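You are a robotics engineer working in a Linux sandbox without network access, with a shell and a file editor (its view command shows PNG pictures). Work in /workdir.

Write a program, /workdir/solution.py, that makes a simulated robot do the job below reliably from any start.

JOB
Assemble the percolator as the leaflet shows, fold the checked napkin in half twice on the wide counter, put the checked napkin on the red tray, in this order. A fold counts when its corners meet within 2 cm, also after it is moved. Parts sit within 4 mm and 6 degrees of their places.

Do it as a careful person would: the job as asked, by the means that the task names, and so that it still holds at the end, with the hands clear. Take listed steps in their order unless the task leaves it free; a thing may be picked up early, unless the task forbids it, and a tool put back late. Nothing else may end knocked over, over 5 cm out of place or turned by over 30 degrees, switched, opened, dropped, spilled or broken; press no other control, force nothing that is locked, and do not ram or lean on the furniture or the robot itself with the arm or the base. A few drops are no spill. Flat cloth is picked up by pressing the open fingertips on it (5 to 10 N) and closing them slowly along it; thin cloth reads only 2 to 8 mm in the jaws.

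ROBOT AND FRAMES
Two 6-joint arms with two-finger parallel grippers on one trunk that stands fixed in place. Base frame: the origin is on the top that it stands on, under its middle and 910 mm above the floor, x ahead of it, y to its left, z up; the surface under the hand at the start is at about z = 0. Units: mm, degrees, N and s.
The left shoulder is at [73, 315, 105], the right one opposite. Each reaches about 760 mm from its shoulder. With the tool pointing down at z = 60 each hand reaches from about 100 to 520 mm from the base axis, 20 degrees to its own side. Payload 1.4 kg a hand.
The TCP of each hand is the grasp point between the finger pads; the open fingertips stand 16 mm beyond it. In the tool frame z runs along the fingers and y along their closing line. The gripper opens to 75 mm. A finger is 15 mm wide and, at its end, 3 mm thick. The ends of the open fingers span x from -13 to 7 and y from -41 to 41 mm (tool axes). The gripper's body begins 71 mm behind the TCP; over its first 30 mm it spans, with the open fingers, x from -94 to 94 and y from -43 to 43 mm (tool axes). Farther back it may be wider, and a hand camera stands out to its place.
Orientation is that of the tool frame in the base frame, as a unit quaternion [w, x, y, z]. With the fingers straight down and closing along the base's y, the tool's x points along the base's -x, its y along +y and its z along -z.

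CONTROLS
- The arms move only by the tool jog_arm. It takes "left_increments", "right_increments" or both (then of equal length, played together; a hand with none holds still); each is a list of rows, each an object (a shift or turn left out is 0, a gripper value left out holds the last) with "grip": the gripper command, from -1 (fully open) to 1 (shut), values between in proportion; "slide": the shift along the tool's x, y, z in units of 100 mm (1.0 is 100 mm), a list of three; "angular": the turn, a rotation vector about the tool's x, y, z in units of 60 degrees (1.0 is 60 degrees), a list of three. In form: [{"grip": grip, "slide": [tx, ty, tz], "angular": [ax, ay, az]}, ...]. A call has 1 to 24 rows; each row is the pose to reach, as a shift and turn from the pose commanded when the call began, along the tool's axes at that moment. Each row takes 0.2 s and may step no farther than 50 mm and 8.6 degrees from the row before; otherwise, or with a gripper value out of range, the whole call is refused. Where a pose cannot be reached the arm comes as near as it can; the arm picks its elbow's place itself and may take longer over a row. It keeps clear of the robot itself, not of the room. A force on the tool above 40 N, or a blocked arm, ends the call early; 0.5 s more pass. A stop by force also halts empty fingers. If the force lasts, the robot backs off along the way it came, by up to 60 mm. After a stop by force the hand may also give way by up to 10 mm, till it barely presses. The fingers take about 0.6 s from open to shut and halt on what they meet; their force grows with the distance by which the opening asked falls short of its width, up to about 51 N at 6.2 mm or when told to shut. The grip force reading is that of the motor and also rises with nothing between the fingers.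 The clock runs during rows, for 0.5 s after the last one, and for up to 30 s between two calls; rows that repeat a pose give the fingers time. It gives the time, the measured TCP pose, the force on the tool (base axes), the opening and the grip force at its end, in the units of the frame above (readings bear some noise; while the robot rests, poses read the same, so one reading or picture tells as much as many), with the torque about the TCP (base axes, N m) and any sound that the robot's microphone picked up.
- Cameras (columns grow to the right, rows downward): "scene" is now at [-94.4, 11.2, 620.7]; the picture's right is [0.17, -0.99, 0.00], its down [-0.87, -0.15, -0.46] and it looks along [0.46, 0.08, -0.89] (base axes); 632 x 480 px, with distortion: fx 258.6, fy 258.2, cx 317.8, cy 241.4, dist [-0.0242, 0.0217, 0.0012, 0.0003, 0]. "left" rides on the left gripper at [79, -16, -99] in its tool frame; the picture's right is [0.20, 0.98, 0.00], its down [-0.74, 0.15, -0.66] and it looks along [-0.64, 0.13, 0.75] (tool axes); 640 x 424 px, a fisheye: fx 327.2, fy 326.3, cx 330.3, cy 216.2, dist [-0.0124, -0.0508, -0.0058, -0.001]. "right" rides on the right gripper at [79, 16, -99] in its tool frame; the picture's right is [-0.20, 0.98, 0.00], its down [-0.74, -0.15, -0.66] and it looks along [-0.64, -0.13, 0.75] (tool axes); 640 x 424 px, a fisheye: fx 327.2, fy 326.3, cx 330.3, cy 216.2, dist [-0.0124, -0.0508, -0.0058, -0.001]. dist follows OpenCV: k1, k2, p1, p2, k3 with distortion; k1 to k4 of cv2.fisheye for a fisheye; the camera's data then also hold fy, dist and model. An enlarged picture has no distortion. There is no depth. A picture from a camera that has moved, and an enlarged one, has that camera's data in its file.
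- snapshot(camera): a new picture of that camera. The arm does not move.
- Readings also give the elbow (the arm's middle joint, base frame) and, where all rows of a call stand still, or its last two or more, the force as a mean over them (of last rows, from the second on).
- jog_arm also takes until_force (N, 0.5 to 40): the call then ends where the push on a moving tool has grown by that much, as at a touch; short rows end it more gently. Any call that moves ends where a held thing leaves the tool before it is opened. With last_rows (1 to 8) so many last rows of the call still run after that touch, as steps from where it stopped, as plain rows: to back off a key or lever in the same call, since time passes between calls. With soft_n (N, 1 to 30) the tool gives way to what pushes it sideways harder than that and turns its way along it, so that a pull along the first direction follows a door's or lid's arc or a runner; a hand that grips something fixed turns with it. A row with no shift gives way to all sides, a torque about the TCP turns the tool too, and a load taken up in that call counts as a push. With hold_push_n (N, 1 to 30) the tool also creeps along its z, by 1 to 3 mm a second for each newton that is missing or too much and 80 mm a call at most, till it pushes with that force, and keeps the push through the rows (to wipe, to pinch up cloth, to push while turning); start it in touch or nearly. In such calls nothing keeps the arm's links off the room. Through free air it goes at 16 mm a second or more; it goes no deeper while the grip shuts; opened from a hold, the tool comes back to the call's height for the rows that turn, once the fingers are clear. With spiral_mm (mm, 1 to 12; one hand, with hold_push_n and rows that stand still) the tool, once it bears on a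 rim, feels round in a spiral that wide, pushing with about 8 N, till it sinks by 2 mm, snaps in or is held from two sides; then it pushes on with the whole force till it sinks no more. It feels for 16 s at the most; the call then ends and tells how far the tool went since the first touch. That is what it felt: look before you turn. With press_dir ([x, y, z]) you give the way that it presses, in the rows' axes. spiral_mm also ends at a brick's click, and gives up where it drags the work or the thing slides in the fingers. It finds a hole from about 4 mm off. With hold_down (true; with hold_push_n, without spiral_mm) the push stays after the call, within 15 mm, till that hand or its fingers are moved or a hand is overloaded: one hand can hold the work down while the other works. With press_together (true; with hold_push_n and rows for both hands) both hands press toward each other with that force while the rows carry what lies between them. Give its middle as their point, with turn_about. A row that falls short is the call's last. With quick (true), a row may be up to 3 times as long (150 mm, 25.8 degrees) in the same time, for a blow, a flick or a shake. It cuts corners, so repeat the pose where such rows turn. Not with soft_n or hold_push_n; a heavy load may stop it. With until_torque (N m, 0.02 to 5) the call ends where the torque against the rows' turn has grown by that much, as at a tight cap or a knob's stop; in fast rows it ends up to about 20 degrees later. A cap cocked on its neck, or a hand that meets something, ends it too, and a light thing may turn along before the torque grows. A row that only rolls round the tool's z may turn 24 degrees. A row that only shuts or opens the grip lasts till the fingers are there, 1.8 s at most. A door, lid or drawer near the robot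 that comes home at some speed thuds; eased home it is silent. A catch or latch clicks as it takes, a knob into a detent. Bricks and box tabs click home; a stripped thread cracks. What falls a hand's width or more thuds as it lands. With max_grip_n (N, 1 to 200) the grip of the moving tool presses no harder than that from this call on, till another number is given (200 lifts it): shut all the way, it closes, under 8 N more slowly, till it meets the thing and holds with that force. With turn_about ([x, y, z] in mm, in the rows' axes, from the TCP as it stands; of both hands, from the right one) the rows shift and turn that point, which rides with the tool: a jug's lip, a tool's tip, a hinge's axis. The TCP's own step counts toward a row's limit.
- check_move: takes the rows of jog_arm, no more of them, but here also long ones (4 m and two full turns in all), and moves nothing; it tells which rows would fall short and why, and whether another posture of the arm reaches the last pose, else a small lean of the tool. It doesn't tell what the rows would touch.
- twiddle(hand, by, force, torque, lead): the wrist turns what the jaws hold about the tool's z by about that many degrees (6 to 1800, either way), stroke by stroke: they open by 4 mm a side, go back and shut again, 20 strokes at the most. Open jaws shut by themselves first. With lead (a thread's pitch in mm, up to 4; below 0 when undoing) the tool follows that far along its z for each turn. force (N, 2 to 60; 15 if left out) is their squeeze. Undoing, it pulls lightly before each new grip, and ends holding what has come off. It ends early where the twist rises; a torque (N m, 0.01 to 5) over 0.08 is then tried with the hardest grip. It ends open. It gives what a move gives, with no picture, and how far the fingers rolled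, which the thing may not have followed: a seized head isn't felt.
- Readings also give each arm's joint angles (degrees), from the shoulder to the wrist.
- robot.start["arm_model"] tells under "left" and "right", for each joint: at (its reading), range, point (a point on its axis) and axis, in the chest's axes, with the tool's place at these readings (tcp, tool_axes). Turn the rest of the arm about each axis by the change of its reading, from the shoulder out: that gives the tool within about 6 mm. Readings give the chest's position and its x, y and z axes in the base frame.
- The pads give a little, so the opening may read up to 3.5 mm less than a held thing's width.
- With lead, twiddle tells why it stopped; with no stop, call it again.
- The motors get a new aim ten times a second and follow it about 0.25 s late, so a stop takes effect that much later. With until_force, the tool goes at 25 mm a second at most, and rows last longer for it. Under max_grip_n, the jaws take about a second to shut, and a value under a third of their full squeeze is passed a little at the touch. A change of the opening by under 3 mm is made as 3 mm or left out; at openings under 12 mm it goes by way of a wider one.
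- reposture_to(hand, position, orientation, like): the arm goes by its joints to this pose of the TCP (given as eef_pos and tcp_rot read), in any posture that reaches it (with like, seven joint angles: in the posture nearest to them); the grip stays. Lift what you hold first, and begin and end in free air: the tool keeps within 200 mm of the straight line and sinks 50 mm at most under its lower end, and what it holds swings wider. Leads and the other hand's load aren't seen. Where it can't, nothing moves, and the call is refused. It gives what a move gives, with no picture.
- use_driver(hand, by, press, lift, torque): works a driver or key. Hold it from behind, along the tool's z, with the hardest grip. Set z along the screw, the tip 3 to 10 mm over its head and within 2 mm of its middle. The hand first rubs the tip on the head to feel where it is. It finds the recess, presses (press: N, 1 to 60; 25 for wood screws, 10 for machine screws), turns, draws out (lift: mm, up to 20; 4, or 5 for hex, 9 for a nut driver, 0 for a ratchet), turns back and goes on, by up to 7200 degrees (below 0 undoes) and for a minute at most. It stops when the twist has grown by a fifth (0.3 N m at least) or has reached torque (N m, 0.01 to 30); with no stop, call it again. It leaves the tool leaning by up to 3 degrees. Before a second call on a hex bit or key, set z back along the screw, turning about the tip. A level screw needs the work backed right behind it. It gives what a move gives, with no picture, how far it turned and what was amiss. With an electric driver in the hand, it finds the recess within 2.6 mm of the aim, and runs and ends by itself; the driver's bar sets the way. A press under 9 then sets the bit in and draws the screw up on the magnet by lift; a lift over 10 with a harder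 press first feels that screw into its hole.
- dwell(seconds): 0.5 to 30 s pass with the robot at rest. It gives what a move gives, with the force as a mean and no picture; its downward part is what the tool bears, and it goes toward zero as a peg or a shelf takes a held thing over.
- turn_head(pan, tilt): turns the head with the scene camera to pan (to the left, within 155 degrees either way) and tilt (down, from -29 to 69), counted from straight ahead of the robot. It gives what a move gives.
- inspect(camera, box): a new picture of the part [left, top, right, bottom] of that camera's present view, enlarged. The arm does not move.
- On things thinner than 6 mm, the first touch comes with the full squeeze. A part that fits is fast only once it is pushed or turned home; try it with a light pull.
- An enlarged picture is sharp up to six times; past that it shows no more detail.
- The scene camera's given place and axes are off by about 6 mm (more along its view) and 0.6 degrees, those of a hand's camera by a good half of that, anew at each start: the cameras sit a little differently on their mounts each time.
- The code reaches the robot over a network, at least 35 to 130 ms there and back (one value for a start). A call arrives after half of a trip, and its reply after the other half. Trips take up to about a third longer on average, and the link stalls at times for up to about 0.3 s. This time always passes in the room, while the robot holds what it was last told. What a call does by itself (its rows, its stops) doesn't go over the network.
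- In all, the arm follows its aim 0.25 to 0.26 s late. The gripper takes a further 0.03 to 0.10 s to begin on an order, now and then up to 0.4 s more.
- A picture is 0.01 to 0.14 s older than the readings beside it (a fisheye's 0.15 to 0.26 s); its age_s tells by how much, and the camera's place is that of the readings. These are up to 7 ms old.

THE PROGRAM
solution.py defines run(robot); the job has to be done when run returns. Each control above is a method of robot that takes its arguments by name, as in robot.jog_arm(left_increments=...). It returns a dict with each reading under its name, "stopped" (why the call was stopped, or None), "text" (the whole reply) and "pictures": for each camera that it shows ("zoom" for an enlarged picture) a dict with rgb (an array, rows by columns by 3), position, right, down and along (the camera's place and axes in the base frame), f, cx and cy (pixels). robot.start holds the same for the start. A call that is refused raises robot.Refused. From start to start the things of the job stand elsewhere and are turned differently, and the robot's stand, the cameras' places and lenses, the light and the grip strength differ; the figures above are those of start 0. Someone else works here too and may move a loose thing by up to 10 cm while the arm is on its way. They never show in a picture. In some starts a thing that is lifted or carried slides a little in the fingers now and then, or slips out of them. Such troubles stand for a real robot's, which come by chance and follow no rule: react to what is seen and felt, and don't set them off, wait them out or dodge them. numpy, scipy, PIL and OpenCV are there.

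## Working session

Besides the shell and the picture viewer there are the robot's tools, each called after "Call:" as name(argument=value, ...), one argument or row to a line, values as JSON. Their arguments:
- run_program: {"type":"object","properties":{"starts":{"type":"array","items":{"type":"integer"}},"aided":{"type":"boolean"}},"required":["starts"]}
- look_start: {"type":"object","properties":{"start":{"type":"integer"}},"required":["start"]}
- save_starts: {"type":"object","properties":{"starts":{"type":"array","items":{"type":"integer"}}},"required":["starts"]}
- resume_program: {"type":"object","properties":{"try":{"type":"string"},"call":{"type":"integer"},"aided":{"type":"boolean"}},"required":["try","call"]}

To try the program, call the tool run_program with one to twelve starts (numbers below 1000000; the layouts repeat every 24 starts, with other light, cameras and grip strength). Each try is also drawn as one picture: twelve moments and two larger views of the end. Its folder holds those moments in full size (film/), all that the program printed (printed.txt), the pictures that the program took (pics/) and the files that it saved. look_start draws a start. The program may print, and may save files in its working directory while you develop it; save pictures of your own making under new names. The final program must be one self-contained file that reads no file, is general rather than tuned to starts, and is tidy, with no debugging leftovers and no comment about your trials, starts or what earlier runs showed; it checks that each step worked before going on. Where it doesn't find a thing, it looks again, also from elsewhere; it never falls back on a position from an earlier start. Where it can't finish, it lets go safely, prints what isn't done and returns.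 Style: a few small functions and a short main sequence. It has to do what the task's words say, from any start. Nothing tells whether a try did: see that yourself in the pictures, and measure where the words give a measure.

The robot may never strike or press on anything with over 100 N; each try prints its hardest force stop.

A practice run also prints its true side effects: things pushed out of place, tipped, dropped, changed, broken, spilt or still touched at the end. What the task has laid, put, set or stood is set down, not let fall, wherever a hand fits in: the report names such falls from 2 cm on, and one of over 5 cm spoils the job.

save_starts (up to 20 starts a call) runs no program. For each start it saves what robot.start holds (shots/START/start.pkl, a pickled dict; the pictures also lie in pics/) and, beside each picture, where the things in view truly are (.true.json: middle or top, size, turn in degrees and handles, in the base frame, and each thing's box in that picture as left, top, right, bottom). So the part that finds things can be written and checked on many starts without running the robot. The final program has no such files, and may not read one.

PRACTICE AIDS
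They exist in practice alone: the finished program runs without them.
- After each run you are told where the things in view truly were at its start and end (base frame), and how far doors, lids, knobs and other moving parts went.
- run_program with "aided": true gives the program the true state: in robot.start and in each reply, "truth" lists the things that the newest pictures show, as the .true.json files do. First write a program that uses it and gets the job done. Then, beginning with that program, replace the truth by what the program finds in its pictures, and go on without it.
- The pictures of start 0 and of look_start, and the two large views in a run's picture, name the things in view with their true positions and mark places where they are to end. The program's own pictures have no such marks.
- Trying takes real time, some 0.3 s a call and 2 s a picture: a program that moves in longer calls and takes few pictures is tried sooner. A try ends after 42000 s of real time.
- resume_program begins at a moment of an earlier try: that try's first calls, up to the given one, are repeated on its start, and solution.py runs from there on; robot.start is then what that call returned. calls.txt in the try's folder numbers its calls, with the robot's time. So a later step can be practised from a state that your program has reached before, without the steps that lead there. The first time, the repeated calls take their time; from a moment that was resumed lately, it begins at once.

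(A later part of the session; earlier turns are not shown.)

```bash
cd /workdir && cat dev/src/b_robot.py dev/src/z_main.py; cat dev/build.py; cat dev/m_k40.py
```

```text
# ---------------------------------------------------------------- the robot

JOINTS = [0, 1, 3, 4, 5, 6]  # the joints that move
DRIFT = np.diag(np.r_[np.full(6, np.radians(0.15)), 2, 2, 2] ** 2)
FINGER = np.array([(x, y, z) for z, xs, ys in ((17.5, (7, -9), (-1, 3.5)), (-45, (8, -60), (-1.5, 20)))
                   for x in xs for y in ys])
FINGER_OUTLINES = [  # (y, z) of the open fingers' edges as the left camera sees them against the tool's plane x = 0
    np.array([(-53.9, -23.2), (-46.9, -4.7), (-44.4, 10.3), (-42.4, 23.3), (-40.9, 24.1),
              (-39.4, 23.3), (-36.7, 10.3), (-34.9, -4.7), (-33.7, -23.2)]),
    np.array([(27, -23.2), (30.7, -4.7), (35, 11.5), (41, 22.8), (43.2, 24.8),
              (44.7, 23.5), (46.7, 11.5), (49.7, -4.7), (57, -21.2)])]
WRIST = np.array([-44, 0, -178])
HAND_BALLS = np.array([(-15, 22, -25, 24), (-15, -22, -25, 24), (-20, 34, -72, 26), (-20, -34, -72, 26),
                       (-68, 32, -74, 26), (-68, -32, -74, 26), (-50, 0, -110, 42), (30, 0, -120, 15), (80, 0, -114, 32)], float)


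def read_pose(reply, side):
    w, x, y, z = reply[side + '_tcp_rot']
    return rigid(Rotation.from_quat([x, y, z, w]).as_matrix(), reply[side + '_eef_pos'])


class Arm:
    """One arm. Its true pose is the read one with joint offsets and a shift that are learnt from pictures."""

    def __init__(self, rig, side):
        start = rig.robot.start
        model, chest = start['arm_model'][side], np.array(start['chest position'])
        self.rig, self.side, self.sign = rig, side, 1 if side == 'left' else -1
        self.zero, self.limits = np.radians(model['at'])[JOINTS], np.radians(model['range'])[JOINTS]
        self.points = np.array(model['point'])[JOINTS] + chest
        self.axes = np.array([unit(model['axis'][j]) for j in JOINTS])
        self.tool = rigid(Rotation.from_matrix(np.array(model['tool_axes']).T).as_matrix(), model['tcp'] + chest)
        self.base = self.points[0] * FLAT
        self.log = []  # dbg
        self.lens = View(start['pictures'][side])
        self.camera = inv(read_pose(start, side)) @ self.lens.pose
        self.offsets, self.bias, self.mount = np.zeros(6), np.zeros(3), np.zeros(3)
        self.cov = np.diag(np.r_[np.radians([1.5, 2, 2, 4, 3, 4]), 8, 8, 3] ** 2)

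    def chain(self, q):
        """The tool's pose, its Jacobian and the joints' places at the angles q."""
        T, axes, points = np.eye(4), [], []
        for axis, point, angle in zip(self.axes, self.points, q - self.zero):
            axes.append(T[:3, :3] @ axis)
            points.append(apply(T, point))
            R = rotvec(axis * angle)
            T = T @ rigid(R, point - R @ point)
        T = T @ self.tool
        return T, np.c_[np.cross(axes, T[:3, 3] - points), axes].T, np.array(points)

    def invert(self, T, q):
        weight = np.array([1, 1, 1, 200, 200, 200])
        for _ in range(40):
            now, J, _ = self.chain(q)
            e, J = gap(now, T) * weight, J * weight[:, None]
            if np.abs(e).max() < 0.05:
                break
            dq = np.linalg.solve(J.T @ J + 25 * np.eye(6), J.T @ e)
            q = q + dq * min(1, 0.4 / np.abs(dq).max())
        return q, np.abs(e).max() < 0.5

    def solve(self, T):
        """The joint readings for the true pose T, and the degrees they have to spare."""
        q, found = self.invert(shift(T, -self.bias), np.radians([self.bearing(T[:3, 3]), 25, 80, 70, 90, 0]))
        q = q - self.offsets
        return q, np.degrees(min(*(q - self.limits[:, 0]), *(self.limits[:, 1] - q))) if found else -99

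    def update(self, reply):
        self.read, self.width = read_pose(reply, self.side), reply[self.side + '_width']
        self.moment = np.array(reply[self.side + '_moment'])
        self.q = self.invert(self.read, np.radians(reply[self.side + '_joint angles'])[JOINTS])[0]

    @property
    def pose(self):
        return shift(self.chain(self.q + self.offsets)[0], self.bias)

    @property
    def tip(self):
        return apply(self.pose, TIP)

    def bearing(self, p):
        return heading(p - self.base)

    def raised(self, T, z):
        """The pose T with its tips at the height z, leaning outward by as much more as the joints need."""
        p = at_height(apply(T, TIP), z)
        for angle in np.arange(0, 90, 2):
            pose = tilted(shift(T, p - apply(T, TIP)), towards(self.bearing(p)), angle)
            if self.solve(pose)[1] > 3:
                return pose
        raise Trouble(f'the {self.side} hand cannot reach {np.round(p)}')

    def swing(self, goal):
        """A path to the goal that curves round the arm's base."""
        ends = [(self.bearing(T[:3, 3]), norm((T[:3, 3] - self.base)[:2]), T[2, 3]) for T in (self.pose, goal)]
        first, last = (about_z(-end[0]) @ T[:3, :3] for end, T in zip(ends, (self.pose, goal)))
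        turn = turn_of(last @ first.T)
        return [rigid(about_z(a) @ rotvec(turn * i / 4) @ first, self.base + r * towards(a) + UP * z)
                for i, (a, r, z) in enumerate(np.linspace(*ends, 5))][1:]

    def clearance(self, T, posts=()):
        """The room (mm) between the hand at T and its own arm or the posts (place, radius, top), and the hand as balls."""
        q, spare = self.solve(T)
        _, J, (_, shoulder, elbow, *wrist, _) = self.chain(q)
        balls = np.vstack([apply(T, HAND_BALLS[:, :3]), *wrist, apply(T, WRIST) + 60 * J[3:, 4]])
        radii = np.r_[HAND_BALLS[:, 3], 45, 42, 38]
        link = elbow - shoulder
        along = np.clip((balls - shoulder) @ link / (link @ link), 0, 1)
        room = [norm(balls - shoulder - along[:, None] * link) - 36, np.r_[999, 999, balls[2:, 2]]]
        for place, radius, top in (*posts, (self.base, 58, 150)):
            room.append(np.hypot(np.maximum(norm((balls - place)[:, :2]) - radius, 0), np.maximum(balls[:, 2] - top, 0)))
        return min(np.min(room - radii), 3 * spare) if spare > 2 else spare - 100, np.c_[balls, radii]

    def sensitivity(self, p):
        """How the place and turn of the hand at the point p depend on the offsets and the shift."""
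        T, J, _ = self.chain(self.q + self.offsets)
        J[:3] += np.cross(J[3:].T, p - T[:3, 3]).T
        return np.c_[J, np.eye(6, 3)]

    def learn(self, p, error, sigma):
        """Kalman update with the seen error of the hand's place and turn at the point p."""
        H, cov = self.sensitivity(p), self.cov + DRIFT
        gain = cov @ H.T @ np.linalg.inv(H @ cov @ H.T + np.diag(sigma) ** 2)
        step = gain @ error
        self.offsets, self.bias, self.cov = self.offsets + step[:6], self.bias + step[6:], cov - gain @ H @ cov

    def learn_height(self, p, z, sigma):
        self.learn(p, [0, 0, z - p[2], 0, 0, 0], [99, 99, sigma, 1, 1, 1])

    def look(self, points=None):
        """A picture of the hand's camera, enlarged on the points if there are any."""
        robot = self.rig.robot
        self.lens.pose = self.pose @ shift(self.camera, self.mount)
        if points is None:
            view = View(robot.snapshot(camera=self.side)['pictures'][self.side])
        else:
            view = View(robot.inspect(camera=self.side, box=self.lens.box(points))['pictures']['zoom'])
        view.pose = self.pose @ shift(inv(self.read) @ view.pose, self.mount)
        for sign in (-1, 1):
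            view.hide(apply(self.pose, (FINGER + [0, self.width / 2, 0]) * [1, sign, 1]))
        return view

    def find_mount(self):
        """Work out where the camera sits from where it shows the fully open fingers."""
        view, mirror = self.look(), np.array([1, self.sign, 1])
        grid = np.roll(plane((-75, -45), (75, 40), 0, 0.25), 1, -1) * mirror
        image = np.sqrt(np.nan_to_num(sample(view.rgb, view.pixels(apply(self.pose, grid)))))
        gy, gz = np.gradient(cv2.GaussianBlur(image, (0, 0), 1.5), axis=(0, 1))
        eye, rows, values = apply(inv(self.pose), view.eye), [], []
        for outline in FINGER_OUTLINES:
            score = 0
            for a, b in zip(outline, outline[1:]):
                t = unit(b - a)
                edge = np.sqrt(norm(gy * t[1] - gz * t[0])) - 0.5 * np.sqrt(norm(gy * t[0] + gz * t[1]))
                for i, j in np.round((np.linspace(a, b, 10)[1:-1] + [75, 45]) * 4).astype(int):
                    score = score + edge[i - 48:i + 49, j - 48:j + 49]
            seen = np.array(np.unravel_index(cv2.GaussianBlur(score, (0, 0), 1).argmax(), score.shape)) / 4 - 12
            ray = unit(np.r_[0, outline[4] + seen] * mirror - eye)
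            rows.append(np.eye(3) - np.outer(ray, ray))
            values.append(rows[-1] @ (np.r_[0, outline[4]] * mirror - eye))
        A, b = np.vstack(rows), np.concatenate(values)
        move = np.linalg.solve(A.T @ A + 0.0025 * np.eye(3), A.T @ b)
        say('mount', self.side, move, np.abs(A @ move - b).max())  # dbg
        if np.abs(A @ move - b).max() > 0.8:
            return False
        self.mount = self.mount + move
        return True


class Rig:
    """Both arms and the scene camera."""

    def __init__(self, robot):
        self.robot, self.clicked, self.on_cloth = robot, False, False
        self.arms = self.left, self.right = Arm(self, 'left'), Arm(self, 'right')
        self.lens = View(robot.start['pictures']['scene'])
        for arm in self.arms:
            arm.update(robot.start)

    def jog(self, rows, **options):
        """Play the rows, and tell whether all of them ran. Cloth that springs off the pads merely ends the call."""
        try:
            reply = self.robot.jog_arm(**{arm.side + '_increments': r for arm, r in rows.items()}, **options)
        except self.robot.Refused as refusal:
            say('REFUSED', str(refusal)[:200])  # dbg
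            raise Trouble(str(refusal))
        for arm in self.arms:
            arm.update(reply)
        self.clicked |= bool(re.search('^heard.*(snap|click)', reply['text'], re.MULTILINE))
        notes = [l[:230] for l in reply['text'].split('\n') if 'reach' in l or 'leant' in l or l.startswith('heard')]  # dbg
        if reply['stopped'] or notes: say('NOTE', str(reply['stopped'])[:130], notes)  # dbg
        if reply['stopped'] and not (self.on_cloth and 'left the tool' in reply['stopped']):
            raise Trouble(reply['stopped'])
        return not reply['stopped']

    def go(self, paths, step=40, turn=8, width=None, **options):
        """Lead the arms together through their true poses, by at most `step` mm and `turn` degrees a row."""
        arms = list(paths)
        origin = now = [arm.read for arm in arms]
        rows, stages = [], list(zip(*(path if isinstance(path, list) else [path] for path in paths.values())))
        for goals in stages:
            gaps = np.array([gap(T, arm.chain(arm.solve(goal)[0])[0]) for arm, T, goal in zip(arms, now, goals)])
            n = int(max(*norm(gaps[:, :3]) / step, *np.degrees(norm(gaps[:, 3:])) / turn)) + 1
            rows += [[nudge(T, d * (i + 1) / n) for T, d in zip(now, gaps)] for i in range(n)]
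            now = rows[-1]
        while rows:
            batch = {arm: [jog_row(inv(origin[k]) @ row[k], width) for row in rows[:24]] for k, arm in enumerate(arms)}
            if self.jog(batch, **options):
                origin, rows = rows[:24][-1], rows[24:]
            else:
                passed = np.argmin([norm(gap(arms[0].pose, goals[0])) for goals in stages])
                return self.go(dict(zip(arms, map(list, zip(*stages[passed:])))), step, turn, width, **options)

    def settle(self, goals, tolerance=1.5, **options):
        """Go to the goals, and make up for what the soft joints fall short by."""
        self.go(goals, **options)
        for _ in range(2):
            short = {arm: T for arm, T in goals.items()
                     if norm(gap(arm.pose, T) * [1, 1, 1, 100, 100, 100]) > tolerance}
            if short:
                self.go(short)

    def jaws(self, arm, *widths):
        self.jog({arm: [jog_row(np.eye(4), width) for width in widths]})

    def push(self, arm, force, rows, **options):
        """Press straight down with that force for so many rows."""
        self.jog({arm: [jog_row(np.eye(4), None)] * rows}, hold_push_n=force, press_dir=downward(arm), **options)

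    def level(self, arms, force):
        """Rock the open, pressing hands till the fingertips of each bear about alike."""
        for arm in list(arms) * 8:
            axis = unit(np.cross(arm.pose[:3, 1], UP))
            excess = arm.moment @ axis / max(force * arm.width / 2000, 0.2)
            if abs(excess) > 0.4:
                arm.log.append(round(100 * arm.moment @ axis))  # dbg
                goal = tilted(arm.pose, np.cross(UP, axis), np.clip(excess * abs(excess), -0.6, 0.6))
                self.jog({arm: [jog_row(inv(arm.pose) @ goal, None)] * 2},
                         hold_push_n=force, press_dir=downward(arm), hold_down=True)

    def touch(self, arm, z, force=3, rows=5, **options):
        """Lower the fingertips on to a surface at the height z, and learn the hand's height from it."""
        self.push(arm, force, rows, **options)
        corners = apply(arm.pose, lattice((-8, 6), (-arm.width / 2, arm.width / 2), [16]))
        say('  touch', arm.side, corners[:, 2].min() - z)  # dbg
        arm.learn_height(corners[corners[:, 2].argmin()], z, 0.3)

    def rise(self, arm, z):
        """Take the hand straight up to the height z, leaning it as far as that needs."""
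        if arm.tip[2] < z:
            self.go({arm: [arm.raised(arm.pose, h) for h in np.linspace(arm.tip[2], z, 4)[1:]]}, step=25)

    def withdraw(self):
        """Lower any cloth that is held, let go, and take the hands up."""
        holding = [arm for arm in self.arms if self.on_cloth and 0.5 < arm.width < 12 and arm.tip[2] > 20]
        with suppress(Trouble):
            self.go({arm: arm.raised(arm.pose, 18) for arm in holding}, step=10)
        for arm in self.arms:
            with suppress(Trouble):
                if arm.width < 30:
                    self.jaws(arm, *[arm.width + 15] * 2)
            attempt(self.rise, arm, 200, tries=3)

    def park(self):
        """Hold the hands high, out of the scene camera's way."""
        goals = {arm: tips_at(arm.base + [280, 0, 375], 0, 70) for arm in self.arms}
        self.go({arm: arm.swing(T) for arm, T in goals.items() if norm(gap(arm.pose, T)[:3]) > 30}, step=45)

    def scene(self, xs, ys, zs=(0,)):
        """An enlarged picture of the scene camera that holds this region."""
        return View(self.robot.inspect(camera='scene', box=self.lens.box(lattice(xs, ys, zs)))['pictures']['zoom'])


def downward(*arms):
    """The way down in the tools' axes."""
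    return unit(-sum(arm.pose[2, :3] for arm in arms)).tolist()


def jog_row(T, width):
    row = {'slide': (T[:3, 3] / 100).tolist(), 'angular': (np.degrees(turn_of(T[:3, :3])) / 60).tolist()}
    if width is not None:
        row['grip'] = float(1 - 2 * width / 75)
    return row


# ---------------------------------------------------------------- the job

def run(robot):
    rig = Rig(robot)
    rig = resume(robot) if robot.start['t'] > 1 else Rig(Log(robot))  # dbg
    assembly, napkin = Assembly(rig), Napkin(rig)
    folding, delivery = Folding(napkin), Delivery(napkin)
    steps = [('assemble the percolator', assembly.run),
             ('fold the napkin', lambda: attempt(folding.fold, 1, tries=4)),
             ('fold it again', lambda: attempt(folding.fold, 2, tries=4)),
             ('put it on the tray', lambda: attempt(delivery.run, tries=5))]
    steps = steps[robot.start['t'] > 1:]  # dbg
    try:
        while steps:
            steps[0][1]()
            steps.pop(0)
    except Trouble as trouble:
        QUIET[0] = 0; say('FAILED', trouble, *LOG)  # dbg
        print(f'Stopping, as {trouble}. Not done: {", ".join(name for name, _ in steps)}.')
        for way_out in (assembly.put_back, rig.withdraw, rig.park):
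            with suppress(Trouble):
                way_out()
import sys,glob,re
final='--final' in sys.argv; extra=[a for a in sys.argv[1:] if a.endswith('.py')]
files=sorted(glob.glob('/workdir/dev/src/[a-y]_*.py'))+([] if final else ['/workdir/dev/m_lib.py'])+(extra or ['/workdir/dev/src/z_main.py'])
s=''.join(open(f).read() for f in files)
if final: s=''.join(l for l in s.splitlines(True) if not l.rstrip().endswith('# dbg'))
open('/workdir/solution.py','w').write(s); compile(s,'solution.py','exec'); print(len(s.splitlines()),'lines')

import dis,builtins,types
g={}; exec(compile(s,'solution.py','exec'),g)
def walk(c):
    for i in dis.get_instructions(c):
        if i.opname=='LOAD_GLOBAL' and i.argval not in g and not hasattr(builtins,i.argval): print('UNDEFINED',i.argval,c.co_name); globals()['bad']=1
    for k in c.co_consts:
        if isinstance(k,types.CodeType): walk(k)
bad=0; walk(compile(s,'solution.py','exec')); sys.exit(bad)


def run(robot):
    global LID
    if robot.start['t'] > 1: rig = resume(robot); napkin = Napkin(rig)
    else: rig, napkin = setup(robot)
    LID = POT
    rig.on_cloth = True; F = Folding(napkin)
    try:
        attempt(F.fold, 1, tries=3); attempt(F.fold, 2, tries=1); pic(napkin, 'z')
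        keep(rig)
    except Trouble as t: say('FAILED', t)
```

```bash
cd /workdir && cat dev/src/e_cloth_vision.py dev/src/g_delivery.py
```

```text
# ---------------------------------------------------------------- seeing the napkin

Layers = namedtuple('Layers', 'grid shown cloth counter checks')


def disk(radius):
    return cv2.getStructuringElement(cv2.MORPH_ELLIPSE, (2 * round(radius) + 1,) * 2)


def layers(view, grid):
    """On a level grid: where anything shows, the checked cloth and the green counter, and the checks' contrast."""
    res = grid[1, 0, 0] - grid[0, 0, 0]
    image = view.top_down(grid)
    seen = np.isfinite(image).all(-1)
    r, g, b = np.moveaxis(np.nan_to_num(image) + 4, -1, 0)
    counter, yellow = (r < 0.7 * g) & (b < 1.1 * g) & seen, (g - b) / (g + b)
    dots = (yellow > 0.2) & (r > 0.9 * g) & (r < 1.7 * g) & (g > 50) & seen
    level = blur(g * dots, 20 / res) / (blur(dots, 20 / res) + 1e-6)
    cloth = (cv2.dilate(dots.astype(np.uint8), disk(12 / res)) > 0) & ~counter & (g > 0.7 * level) & seen
    share = blur(cloth, 12 / res) + 1e-6
    checks = (yellow - blur(yellow * cloth, 12 / res) / share) * cloth
    return Layers(grid, seen, cloth, counter, checks / np.sqrt(blur(checks ** 2, 12 / res) / share + 1e-3))


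COUNTER = plane((60, -540), (660, 100), 1, 2)


def overview(rig, grid):
    """The layers as the scene camera shows them, with the hands out of its way."""
    rig.park()
    view = rig.scene(grid[[0, -1], 0, 0], grid[0, [0, -1], 1])
    cv2.imwrite(f's{rig.robot.n:03d}_look.jpg', cv2.resize(view.rgb[..., ::-1].astype(np.uint8), (632, 480)))  # dbg
    return layers(view, grid)


def calibrate(arm, reference, sigma=0.5):
    """Match the hand camera's picture of the napkin to the scene camera's, and learn the arm's errors from it."""
    view, move = arm.look(), np.zeros(6)
    start, H = view.pose, arm.sensitivity(view.eye)
    prior = np.linalg.inv(H @ (arm.cov + DRIFT) @ H.T + np.diag([1, 1, 1, .005, .005, .005]) ** 2)
    for scale in np.repeat((7, 4, 2, 1), 5):
        seen, rays = layers(view, reference.grid), reference.grid - view.eye
        known, both = (seen.cloth | seen.counter) & (reference.cloth | reference.counter), seen.cloth & reference.cloth
        terms = [(3 * seen.cloth, 3 * reference.cloth, known), (seen.checks, reference.checks, both)]
        A, b = prior.copy(), -prior @ move
        for mine, theirs, mask in terms[:2 if scale <= 2 else 1]:
            mine, theirs = (blur(image * mask, scale) / (blur(mask, scale) + 1e-3) for image in (mine, theirs))
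            (gx, gy), error, d = np.array(np.gradient((mine + theirs) / 2, 2))[:, mask], (mine - theirs)[mask], rays[mask]
            slope = np.c_[gx, gy, -(gx * d[:, 0] + gy * d[:, 1]) / d[:, 2]]
            J = np.c_[slope, np.cross(d, slope)]
            weighted = J.T * 0.5 / scale ** 2 / ((norm(d) / 200) ** 2 + 0.5) / (1 + (error / 0.7) ** 2)
            A, b = A + weighted @ J, b + weighted @ error
        move = move + np.linalg.solve(A, b)
        view.pose = nudge(start, move)
    match = np.corrcoef(seen.checks[both], reference.checks[both])[0, 1] if both.sum() > 200 else 0
    fits = match > 0.65 or match > 0.25 and np.mean((seen.cloth == reference.cloth)[known]) > 0.9
    if not fits or match < .6: say('cal', arm.side[0], (move * [1, 1, 1, 57, 57, 57]).round(), match, np.mean((seen.cloth == reference.cloth)[known]))  # dbg
    if fits:
        arm.learn(start[:3, 3], move, np.array([1, 1, 1, .01, .01, .01]) * sigma)
    return fits


def warm_up(rig):
    """Learn the left arm's errors from two looks at the napkin."""
    arm = rig.left
    for hand in rig.arms:
        rig.rise(hand, 200)
    reference = overview(rig, COUNTER)
    poses = [tips_at(p, arm.bearing(p) + roll, 10) for p, roll in (([300, -60, 0], 15), ([330, -20, 0], -15))]
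    rig.go({arm: arm.swing(arm.raised(poses[0], 260))}, width=75)
    for T in poses:
        rig.go({arm: arm.raised(T, 170)})
        if not arm.mount.any():
            arm.find_mount()
        calibrate(arm, reference)
    rig.rise(arm, 250)


def silhouette(seen, share=1.0):
    """The points on the rim of the largest piece of cloth, and of those that have at least that share of its area."""
    mask = cv2.morphologyEx(seen.cloth.astype(np.uint8), cv2.MORPH_OPEN, disk(1))
    rims = cv2.findContours(mask, cv2.RETR_EXTERNAL, cv2.CHAIN_APPROX_NONE)[0]
    largest = max(map(cv2.contourArea, rims), default=0)
    if largest < 800:
        raise Trouble('the napkin is not in sight')
    rim = np.vstack([rim for rim in rims if cv2.contourArea(rim) >= share * largest])
    return seen.grid[rim[:, 0, 1], rim[:, 0, 0]] * FLAT


def outermost(rim, way):
    """The corner of the rim that points that way."""
    reach = rim @ way
    return rim[reach > reach.max() - 2].mean(0) + 2 * way


def corners_of(rim):
    """The near left, near right, far right and far left corner of an oblong rim; a hidden one is where its sides meet."""
    points = rim[:, :2].astype(np.float32)
    box = cv2.boxPoints(cv2.minAreaRect(points))
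    yaw, sides = (heading(box[1] - box[0]) + 45) % 90 - 45, []
    for angle in (90, 180, 270, 0, 90):
        reach = rim @ towards(yaw + angle)
        dx, dy, x, y = cv2.fitLine(points[reach > reach.max() - 25], cv2.DIST_WELSCH, 3, 0.01, 0.01)[:, 0]
        sides.append(np.array([[x, y, 0], [x + dx, y + dy, 0]]))
    ways = [towards(yaw + angle) for angle in (135, 225, 315, 45)]
    pairs = [(outermost(rim, way), crossing(sides[i:i + 2])) for i, way in enumerate(ways)]
    return np.array([met if (met - shown) @ way > 11 else shown for (shown, met), way in zip(pairs, ways)])


def stands_free(seen, corner, way):
    """Whether the counter shows beyond the corner, so that it is not where something hides the cloth."""
    near = norm(seen.grid - corner - way * 4) < 10
    return np.mean(seen.counter[near]) > 0.5 and np.mean((seen.counter | seen.cloth)[near]) > 0.85


def corner_seen(arm, near, way, within):
    """Where the hand's camera shows the corner that is expected near that place, and at its height."""
    seen = layers(arm.look(), plane(near - 70, near + 70, near[2] + 1, 0.5))
    corner = outermost(silhouette(seen, 0.1), way) + UP * near[2]
    if norm(corner - near) > within or np.mean((seen.shown & ~seen.cloth)[norm(seen.grid - corner - way * 4) < 8]) < 0.5:
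        raise Trouble('the napkin is not where it was seen')
    return corner


MAST = np.array([40.0, 0.0, 0.0])


def obstacles(rig):
    """Posts (place, radius, top) that stand for the pot, its knob, handle and spout, the mast, the microwave and its handle."""
    pot, view = find_pot(rig, LID)
    ways = circle([0, 0, 0], 1, 72)
    ring = view.top_down(np.array([pot + r * ways + UP * z for r, z in ((55, 100), (65, 100), (75, 95), (75, 80))])) + 4
    black = (ring.max(-1) < 0.6 * np.nanmedian(ring.max(-1))) & (ring[..., 0] > 0.5 * ring[..., 1])
    handle = ways[np.argmax(black.mean(0) + 0.2 * ways @ unit(pot - view.eye))]
    grid = plane((200, -700), (600, -350), 0, 2)
    red, green, _ = np.moveaxis(np.nan_to_num(rig.scene((200, 600), (-700, -350)).top_down(grid)), -1, 0)
    level = np.log(blur(np.maximum(green - red, 0), 1) + 8)
    front = grid[0, 3 + np.clip(level[:, 6:] - level[:, :-6], 0, 1).mean(0).argmax(), 1]
    return [(pot, 44, 118), (pot, 10, 150), (pot + 65 * handle, 15, 110), (pot - 50 * handle, 10, 118),
            (MAST, 30, 600), (np.array([330, front - 5000, 0]), 5000, 300), (np.array([295, front - 20, 0]), 70, 300)]


# ---------------------------------------------------------------- the way to the tray

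HALF = 90  # half the side of the twice folded napkin
TOW = 108  # from its middle to where it is towed
POSES = np.stack(np.meshgrid(np.arange(100, 500, 10), np.arange(-300, 300, 10), np.arange(-30, 140, 6), indexing='ij'), -1)
STEPS = lattice(*[(-1, 0, 1)] * 3).astype(int)


def tightness(room):
    return 1 + (np.maximum(25 - room, 0) / 8) ** 2


def towed(poses, goal, share):
    """Where the napkin gets to from these poses (x, y, heading) on that share of a straight tow by its closed corner."""
    diagonal = np.exp(1j * np.radians(poses[..., 2] + 45))
    grip = poses[..., 0] + 1j * poses[..., 1] + TOW * diagonal
    way = np.exp(1j * np.angle(complex(*goal[:2]) - grip))
    length = share * (np.abs(complex(*goal[:2]) - grip) + TOW)
    skew = np.angle(diagonal / way)
    turn = 2 * np.arctan(np.tan(skew / 2) * np.exp(-length / 145)) - skew
    middle = grip + way * length - TOW * diagonal * np.exp(1j * turn)
    return np.stack([middle.real, middle.imag, poses[..., 2] + np.degrees(turn)], -1)


def tow_cost(poses, tray, posts, base):
    """How bad it is to tow the napkin from these poses on to the tray."""
    path = np.array([towed(poses, tray[:3, 3], share) for share in np.linspace(0, 1, 10)])
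    change, cramped = path[-1] - poses, 0
    for angle in np.radians([poses[..., 2] + 30, poses[..., 2] + 60]):
        finger = poses * FLAT + 115 * np.stack([np.cos(angle), np.sin(angle), 0 * angle], -1)
        cramped += np.maximum(185 - norm(finger - base), 0) + np.maximum(22 - off_tray(tray, finger), 0)
    effort = np.mean(tightness(oblong_room(path, (HALF, HALF), posts) + 10), 0)
    return effort * norm(change * FLAT) / 5 + (change[..., 2] / 8) ** 2 + (change[..., 2] / 18) ** 4 + 5 * cramped


def plan_lane(pose, tray, posts, base):
    """The poses (x, y, heading) through which the napkin slides to where it is best towed on to the tray."""
    square = lattice(*[np.linspace(-TRAY_HALF, TRAY_HALF, 9)] * 2, [0])
    rim = [(p, -10, 0) for p in apply(tray, square[np.abs(square).max(1) == TRAY_HALF])]
    costs, stop = tightness(oblong_room(POSES, (HALF, HALF), posts + rim)), tow_cost(POSES, tray, posts, base)
    to_go, lengths = stop, 0.5 * norm(STEPS)
    for _ in range(90):
        to_go = np.minimum(stop, costs + grey_erosion(to_go, structure=-lengths.reshape(3, 3, 3), mode='nearest'))
    index, path = np.unravel_index(norm(POSES - pose).argmin(), stop.shape), [pose]
    while to_go[index] < stop[index] - 4 * (len(path) == 1):
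        options = np.clip(index + STEPS, 0, np.array(stop.shape) - 1)
        index = tuple(options[np.argmin(to_go[tuple(options.T)] + lengths)])
        path.append(POSES[index])
    return uniform_filter1d(np.array(path + path[-1:] * 2, float), 5, axis=0, mode='nearest') if path[1:] else []


class Delivery:
    """Takes the folded napkin to the tray. It stays lying all the way, as its layers would slip if it hung."""

    def __init__(self, napkin):
        self.rig, self.napkin = napkin.rig, napkin
        self.heading, self.tray = 0, None  # the way that the second crease faces

    def follow(self, path):
        """Find the napkin after a move through these poses, and which of its sides is the second crease."""
        poses = np.array([self.pose, *path])[::-1]
        self.napkin.look(poses[0] * FLAT)
        distances = norm(poses * FLAT - self.napkin.middle)
        expected = poses[np.argmax(distances < distances.min() + 30), 2]
        self.heading = expected + (heading(self.napkin.forward) - expected + 45) % 90 - 45

    @property
    def pose(self):
        return at_height(self.napkin.middle, self.heading)

    @property
    def tip(self):
        """The place of the closed corner, which stands about 10 mm high."""
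        shown, eye = outermost(self.napkin.rim, towards(self.heading + 45)), self.rig.lens.eye
        return shown + (eye - shown) * FLAT * 10 / eye[2]

    def motions(self, poses):
        """The motions that take the napkin from where it lies to these poses (x, y, heading)."""
        return [motion(self.napkin.middle, change * FLAT, change[2]) for change in poses - self.pose]

    def stage(self):
        """Slide the napkin round the pot, till it lies before the tray."""
        rig, napkin = self.rig, self.napkin
        posts = napkin.barriers
        for _ in range(10):
            pose = self.pose
            path = plan_lane(pose, self.tray, posts, rig.left.base)
            if len(path) < 5:
                return
            arm = rig.right if pose[1] < -120 else rig.left
            reach = np.maximum(norm((path - pose) * FLAT) / 170, (path[:, 1] + 170) / 100 * (arm is rig.right))
            path = path[np.maximum.accumulate(reach) < 1]
            say('lane', pose.round(), path[-1].round(), oblong_room(path, (HALF, HALF), posts).min())  # dbg
            napkin.slide(arm, napkin.middle, self.motions(path))
            self.follow(path)
        raise Trouble('the napkin does not get to the tray')

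    def tow(self):
        """Squeeze the tip of the closed corner, where all layers hang together, and draw the napkin over the tray's rim."""
        rig, napkin, arm, way = self.rig, self.napkin, self.rig.left, towards(self.heading + 45)
        tip = at_height(self.tip, TRAY_FLOOR * (off_tray(self.tray, self.tip) < 0))
        path = [towed(self.pose, self.tray[:3, 3], share) for share in np.linspace(0.1, 1, 10)]
        motions = self.motions(path)
        keep(rig)  # dbg
        napkin.approach(arm, tip - way * 13, heading(way) + np.array([0, 180]), [shift(M, UP * 30) for M in motions[::3]], 54, 3)
        close(arm, 'g')  # dbg
        with suppress(Trouble):
            rows = [jog_row(np.eye(4), width) for width in range(52, 12, -4)]
            rig.jog({arm: rows}, hold_push_n=1, press_dir=downward(arm))
        rig.jaws(arm, 0, 0, 0)
        say('squeezed', arm.width); close(arm, 'g')  # dbg
        if arm.width < 1:
            raise Trouble('the fingers catch no cloth')
        held = arm.pose
        rig.go({arm: shift(held, UP * 40)}, step=10)
        rig.go({arm: [arm.raised(M @ held, 32) for M in motions]}, step=8)
        rig.go({arm: arm.raised(motions[-1] @ held, TRAY_FLOOR + 8)}, step=8)
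        close(arm, 'g')  # dbg
        rig.jaws(arm, 20, 40, 54)
        rig.rise(arm, 200)
        self.follow(path)

    def tidy(self):
        """Slide the napkin clear of the tray's rim."""
        napkin = self.napkin
        for _ in range(3):
            say('tidy', off_tray(self.tray, napkin.rim).max())  # dbg
            if off_tray(self.tray, napkin.rim).max() < -9:
                return
            goal = at_height(self.tray[:3, 3], self.heading + (heading(self.tray[:3, 0]) - self.heading + 45) % 90 - 45)
            path = np.linspace(self.pose, goal, 6)[1:]
            napkin.slide(self.rig.left, at_height(napkin.middle, TRAY_FLOOR), self.motions(path))
            self.follow(path)

    def run(self):
        napkin = self.napkin
        napkin.survey(napkin.middle)
        self.follow([])
        pic(napkin, 'z'); keep(self.rig)  # dbg
        self.tray = find_tray(self.rig.scene((110, 620), (90, 640), (0, 20)))
        if off_tray(self.tray, self.tip) > -35:
            self.stage()
        if off_tray(self.tray, napkin.middle) > -60:
            self.tow()
        self.tidy()
        pic(napkin, 'y')  # dbg
        if napkin.folds < 2 or off_tray(self.tray, napkin.rim).max() > 0:
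            raise Trouble('the napkin does not lie folded on the tray')
```

```bash
cd /workdir && cat dev/m_lib.py | head -150; cat /tmp/seq.py /tmp/ang.py; cat rel.py
```

```text
def nap(rig):
    t = [t for t in rig.robot.truth if t['name'] == 'checked napkin']
    return (np.array(t[0]['own_corners']), {k: v for k, v in t[0].items() if k not in ('name', 'own_corners', 'box')}) if t else (None, None)
def start_no(): return int(os.getcwd().split('start')[-1].split('_')[0])
def variant(): return start_no() // 24
def shot(rig, tag, full=False):
    v = rig.scene((110, 600), (-460, 60)); C, t = nap(rig)
    if tag != 'x': cv2.imwrite(f's{rig.robot.n:03d}_{tag}.jpg', cv2.resize(v.rgb[..., ::-1].astype(np.uint8), (632, 480)))
    if C is not None and tag == 'look': say(tag, str(C.astype(int).tolist()).replace(' ', ''), norm(C - np.roll(C, -1, 0)).round(), norm(C[:2] - C[2:]).round(), 'z', t['top_z'], '#', rig.robot.n)
    return v
def hand(arm, tag):
    cv2.imwrite(f's{arm.rig.robot.n:03d}_{tag}.jpg', arm.look().rgb[..., ::-1].astype(np.uint8))
def keep(rig, *more):
    pickle.dump(([(a.offsets, a.bias, a.mount, a.cov) for a in rig.arms], dict(rig.robot.start)), open(f'/workdir/dev/cal_{start_no()}.pkl', 'wb'))
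    if more: pickle.dump(more[1:], open(f'/workdir/dev/{more[0]}_{start_no()}.pkl', 'wb'))
    pickle.dump(([(a.offsets, a.bias, a.mount, a.cov) for a in rig.arms], more), open(f'/workdir/dev/st/{start_no()}_{rig.robot.t:.1f}.pkl', 'wb'))
def resume(robot):
    cal, start = pickle.load(open(f'/workdir/dev/cal_{start_no()}.pkl', 'rb')); log = Log(robot); now = log.start; log.start = start; rig = Rig(log)
    import glob; fs = glob.glob(f'/workdir/dev/st/{start_no()}_*.pkl'); off = lambda f: abs(float(f[:-4].split('_')[-1]) - now['t'])
    if fs and off(min(fs, key=off)) < 1.5: cal, rig.more = pickle.load(open(min(fs, key=off), 'rb')); say('resumed with stored state')
    for a, c in zip(rig.arms, cal): a.offsets, a.bias, a.mount, a.cov = c; a.update(now)
    return rig
def close(arm, tag):
    v = arm.look(apply(arm.pose, lattice((-30, 50), (-60, 60), (-10, 20)))); cv2.imwrite(f's{arm.rig.robot.n:03d}_{tag}.jpg', cv2.resize(v.rgb[..., ::-1].astype(np.uint8), (632, 480)))
def run_no(): return int(os.path.basename(os.getcwd().split('_start')[0]))
def report(N):
    C, t = nap(N.rig)
    if C is None: say('look', N.middle[:2].round(), N.sides.round(), '#', N.rig.robot.n); return
    D = norm(C[:, None] - C); f = N.forward; rel = (C - C.mean(0)) @ np.c_[f, np.cross(UP, f)]
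    say('look', N.middle[:2].round(), round(heading(f)), N.sides.round(), 'gaps', *[round(d) for d in D[np.triu_indices(4, 1)] if d < 200], str(rel.round().astype(int).tolist()).replace(' ', '') if D.max() < 200 else str(np.round((C[np.argsort(C[:, 2])[::-1]][[0]] * 0 + C[[2, 3] if D[1, 2] < 200 else [1, 3]] - C[[1, 0] if D[1, 2] < 200 else [0, 2]]) @ np.c_[f, np.cross(UP, f)]).astype(int).tolist()).replace(' ', '') * int(np.sort(D[0])[1] < 200), 'z', round(t['top_z']), '#', N.rig.robot.n)
    return C
def setup(robot):
    global LID
    rig = Rig(Log(robot)); warm_up(rig); napkin = Napkin(rig); napkin.look()
    LID, keepit = POT, LID; napkin.posts = obstacles(rig); LID = keepit
    return rig, napkin
def quiet(f, *a):
    QUIET[0] = 1
    try: return f(*a)
    finally: QUIET[0] = 0
def tent(N):
    rig = N.rig; [hand(a, 't') for a in rig.arms]; C = nap(rig)[0]
    if C is None or N.C is None: return
    second = N.sides[1] < 250; pairs = [(rig.right, 3, 2), (rig.right, 0, 1)] if second else [(rig.right, 1, 2), (rig.left, 0, 3)]
    say('tent', *[f'{norm(C[j] - a.tip):.0f}-{norm(C[i] - a.tip):.0f}' for a, i, j in pairs], 'z', *[round(a.tip[2]) for a in rig.arms], '#', rig.robot.n)
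def laid(N):
    rig = N.rig; close(rig.right, 'q'); C = nap(rig)[0]
    if C is not None and N.sides[1] < 250: say('laid', C.mean(0)[:2].round(), str((C - C.mean(0))[:, :2].round().astype(int).tolist()).replace(' ', ''), *[a.tip.round() for a in rig.arms])
def hung(N):
    rig = N.rig
    if N.sides[1] > 250: return
    hand(rig.right, 'h'); C = nap(rig)[0]
    if C is not None: say('hung', str((C - rig.right.tip).round().astype(int).tolist()).replace(' ', ''), round(rig.left.tip[2]))
def posts(rig):
    global LID
    if start_no() in (3, 29, 42): return obstacles(rig)
    LID, keepit = POT, LID; p = obstacles(rig); LID = keepit; return p

def rel(N, tag, *pts):
    rig = N.rig; C = nap(rig)[0]
    if C is None or N.C is None: return
    f = N.forward; M = np.c_[-f, np.cross(UP, f), UP]
    say(tag, str(((C[[0, 3, 1, 2]] - N.C[0]) @ M).round().astype(int).tolist()).replace(' ', ''), *[((p - N.corners[2]) @ M).round().astype(int) for p in pts], '#', rig.robot.n)
FIRST = {}
def lengths(N, lying, f):
    rig = N.rig; m = np.mean(list(lying.values()), 0) + f * 85; v = rig.scene(m[0] + np.array([-130, 130]), m[1] + np.array([-150, 150]))
    cv2.imwrite(f's{rig.robot.n:03d}_l.jpg', cv2.resize(v.rgb[..., ::-1].astype(np.uint8), (632, 480)))
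    N.rim = silhouette(layers(v, plane(m - 150, m + 150, 1, 1))); left = np.cross(UP, f)
    say('len', *[round((N.edge(m + left * a.sign * 50, f) - p) @ f) for a, p in lying.items()], round((N.edge(m, f) - N.edge(m, -f)) @ f))
LOG = []

def ints(v): return str(np.round(v).astype(int).tolist()).replace(' ', '')
def mapped(N): return nap(N.rig)[0] + FIRST['map']
def in_tool(N):
    FIRST['tool'] = apply(inv(N.rig.right.pose), mapped(N)[[0, 3]]); return FIRST['tool']
def track(N, p):
    rig = N.rig
    for arm in rig.arms:
        v = arm.look(); im = np.ascontiguousarray(v.rgb[..., ::-1].astype(np.uint8))
        cv2.circle(im, tuple(int(u) for u in v.pixels(p)), 4, (0, 0, 255), -1)
        cv2.imwrite(f's{rig.robot.n:03d}_{arm.side[0].upper()}.jpg', im)
    if rig.robot.truth:
        C = mapped(N); say('trk', ints(rig.right.tip), 'D', ints(apply(inv(rig.right.pose), C[0])), 'N', ints(C[2][:2]), 'err', ints((p - C[2])[:2]))
def lengths(N, p):
    rig = N.rig; f = N.forward; left = np.cross(UP, f); m = p + f * 85 + left * 80; v = rig.scene(m[0] + np.array([-130, 130]), m[1] + np.array([-150, 150]))
    cv2.imwrite(f's{rig.robot.n:03d}_l.jpg', cv2.resize(v.rgb[..., ::-1].astype(np.uint8), (632, 480)))
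    rim = silhouette(layers(v, plane(m - 150, m + 150, 1, 1)), 0.1) - p
    say('len', *[round(max(rim[np.abs(rim @ left - y) < 22] @ f, default=0)) for y in (22, 80, 140)])

def warp(F, v, crease, ex):
    f = F.forward; l = np.cross(UP, f); N = F.corner; u = np.arange(230, -30, -1.); w = np.arange(215, -45, -1.); arm = F.rig.right
    im = np.ascontiguousarray(np.nan_to_num(v.top_down(N + u[:, None, None] * f + w[None, :, None] * l + UP * 2))[..., ::-1].astype(np.uint8))
    for p in (N, *[c for c in crease if np.isfinite(c).all()]): cv2.circle(im, (int(215 - (p - N) @ l), int(230 - (p - N) @ f)), 3, (0, 0, 255), -1)
    t = f'{N[0]:.0f}:{(arm.tip - N) @ f:.0f}' + (f'={ex[0]:.0f},{ex[1]:.0f}' if arm.tip[2] < 40 else f'/{arm.tip[2]:.0f}'); cv2.putText(im, t, (2, 250), 0, .55, (255, 255, 255), 1)
    if not 140 < (arm.tip - N) @ f < 175: LOG.append(t)
    cv2.imwrite(f's{F.rig.robot.n:03d}_{"R" if arm.tip[2] < 40 else "L"}.jpg', im)
def pic(napkin, tag): m = napkin.middle; cv2.imwrite(f's999_{tag}.jpg', cv2.resize(napkin.rig.scene(m[0] + np.array([-130, 130]), m[1] + np.array([-150, 150])).rgb[..., ::-1].astype(np.uint8), (632, 480)))
def where(rig, f, tag, arm=None):
    if len(tag) == 1: hand(arm or rig.right, tag)
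    else: rig.right.look()
    C = nap(rig)[0]
    if C is None: return
    M = np.c_[-f, np.cross(UP, f), UP]; R = (C[[0, 3, 1]] - C[2]) @ M; FIRST.setdefault('N', C[2])
    say(' ', tag, ints(R[0]), ints(R[1]), ints(R[2, :2]), 'N', ints(((C[2] - FIRST['N']) @ M)[:2]))
def gathered(N, stage):
    rig = N.rig; f = N.forward; [hand(a, 'u') for a in rig.arms[:1]]; C = nap(rig)[0]
    if C is None or N.C is None: return
    if stage == 0: FIRST['g'] = []
    FIRST['g'].append((C, [a.tip for a in rig.arms], [np.degrees(np.arcsin(a.pose[2, 1] * np.sign(a.pose[:3, 1] @ f))) for a in rig.arms]))
    if stage == 2:
        G = FIRST['g']; C0, t0, _ = G[0]; l = np.cross(UP, f)
        for k, a in enumerate(rig.arms):
            ids = sorted(np.argsort(-a.sign * (C0 @ l))[:2], key=lambda i: C0[i] @ f); mid = N.corners[[0, 3] if k == 0 else [1, 2]].mean(0)
            say('gath', a.side[0], f'e{(t0[k] - mid) @ f:.1f} t{G[0][2][k]:.1f}', *[f'{(C[ids[0]] - C0[ids[0]]) @ f:.0f},{(t[k] - t0[k]) @ f:.0f},{(C[ids[1]] - C0[ids[1]]) @ f:.0f}/{(t[k] - t0[k]) @ l * a.sign:.0f}' for C, t, s in G[1:]], 'asym', round((C[ids] - C0[ids]).sum(0) @ f - 2 * (a.tip - mid) @ f))
import cv2,glob,numpy as np,sys
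rows=[]
for d in sys.argv[3:]:
    ps=sorted(glob.glob(f'runs/{d}/pics/*.png'))[int(sys.argv[1]):int(sys.argv[2])]
    ims=[]
    for p in ps:
        im=cv2.imread(p); im=im[0:300,130:530] if im.shape[0]==424 else cv2.resize(im,(400,300),interpolation=cv2.INTER_AREA)
        im=(255*(im/np.percentile(im,99)).clip(0,1)**.75).astype(np.uint8); cv2.putText(im,p.split('/')[-1],(2,14),0,.5,(0,0,255),1); ims.append(cv2.resize(im,(320,240),interpolation=cv2.INTER_AREA))
    rows.append(np.hstack(ims))
cv2.imwrite('pics/m.png',np.vstack(rows))
import cv2,glob,numpy as np,sys,re
def ang(f):
    im=cv2.imread(f).astype(float)+4; m=(im[...,2]>0.7*im[...,1])&(im[...,1]>40)
    ys=np.arange(110,215); L=[np.argmax(m[y]) for y in ys]; R=[259-np.argmax(m[y,::-1]) for y in ys]
    xs=np.arange(80,200); B=[259-np.argmax(m[::-1,x]) for x in xs]
    return np.degrees([np.polyfit(ys,L,1)[0],np.polyfit(ys,R,1)[0],-np.polyfit(xs,B,1)[0]]).round().astype(int)
out=[]
for d in sorted(sum([glob.glob(f'runs/{n}_*') for n in sys.argv[1:]],[])):
    fs=sorted(glob.glob(d+'/s*_L.jpg')); z=glob.glob(d+'/s999_z.jpg')
    if len(fs)<2 or not z: continue
    T=open(d+'/out.txt').read(); ex=re.search(r'=(\S+)',T[T.index('\nlay'):])[1]; sp=re.search(r'span.* (\d+)\S*\n',T)[1]
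    a=ang(fs[0]); out.append((a.mean(),d[5:].replace('_start',':'),a,ang(fs[1]),ex,sp,z[0]))
out.sort(key=lambda o:o[0]); ims=[]
for o in out:
    print(*o[1:6]); im=cv2.resize(cv2.imread(o[6])[60:440,110:522],(200,185)); im=(255*(im/np.percentile(im,99)).clip(0,1)).astype(np.uint8); cv2.putText(im,f'{o[1]} {o[0]:.0f}',(2,14),0,.5,(0,0,255),2); ims.append(im)
while len(ims)%9: ims.append(ims[0]*0)
cv2.imwrite('pics/m.png',np.vstack([np.hstack(ims[i:i+9]) for i in range(0,len(ims),9)]))
import sys,re,ast,numpy as np
for d in sys.argv[1:]:
    try: L=open(d+'/out.txt').read().split('\n')
    except: continue
    i=[k for k,l in enumerate(L) if l.startswith('down')]
    if not i: continue
    i=i[-1]; C=np.array(ast.literal_eval(L[i].split()[1])); lay=L[i-1][4:]
    nx=[l for l in L[i:] if l.startswith('look')][0]
    m=re.search(r'(\[\[.*\]\])',nx)
    sr=([""]+[l for l in L if l.startswith("scrape r")])[-1].split()[3:5]; sl=([""]+[l for l in L if l.startswith("scrape l")])[-1].split()[3:5]
    print(d[5:],'pre',str((C[:,:2]-C[3,:2])[:3].tolist()).replace(' ',''),'post',end=' ')
    if m:
        P=np.array(ast.literal_eval(m.group(1)))
        if len(P)==4: P=P[[0,3,1,2]]*[-1,1]; print(str((P-P[3])[:3].tolist()).replace(' ',''),end=' ')
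    print(*sr,'|',*sl,'|',lay[-28:])
```

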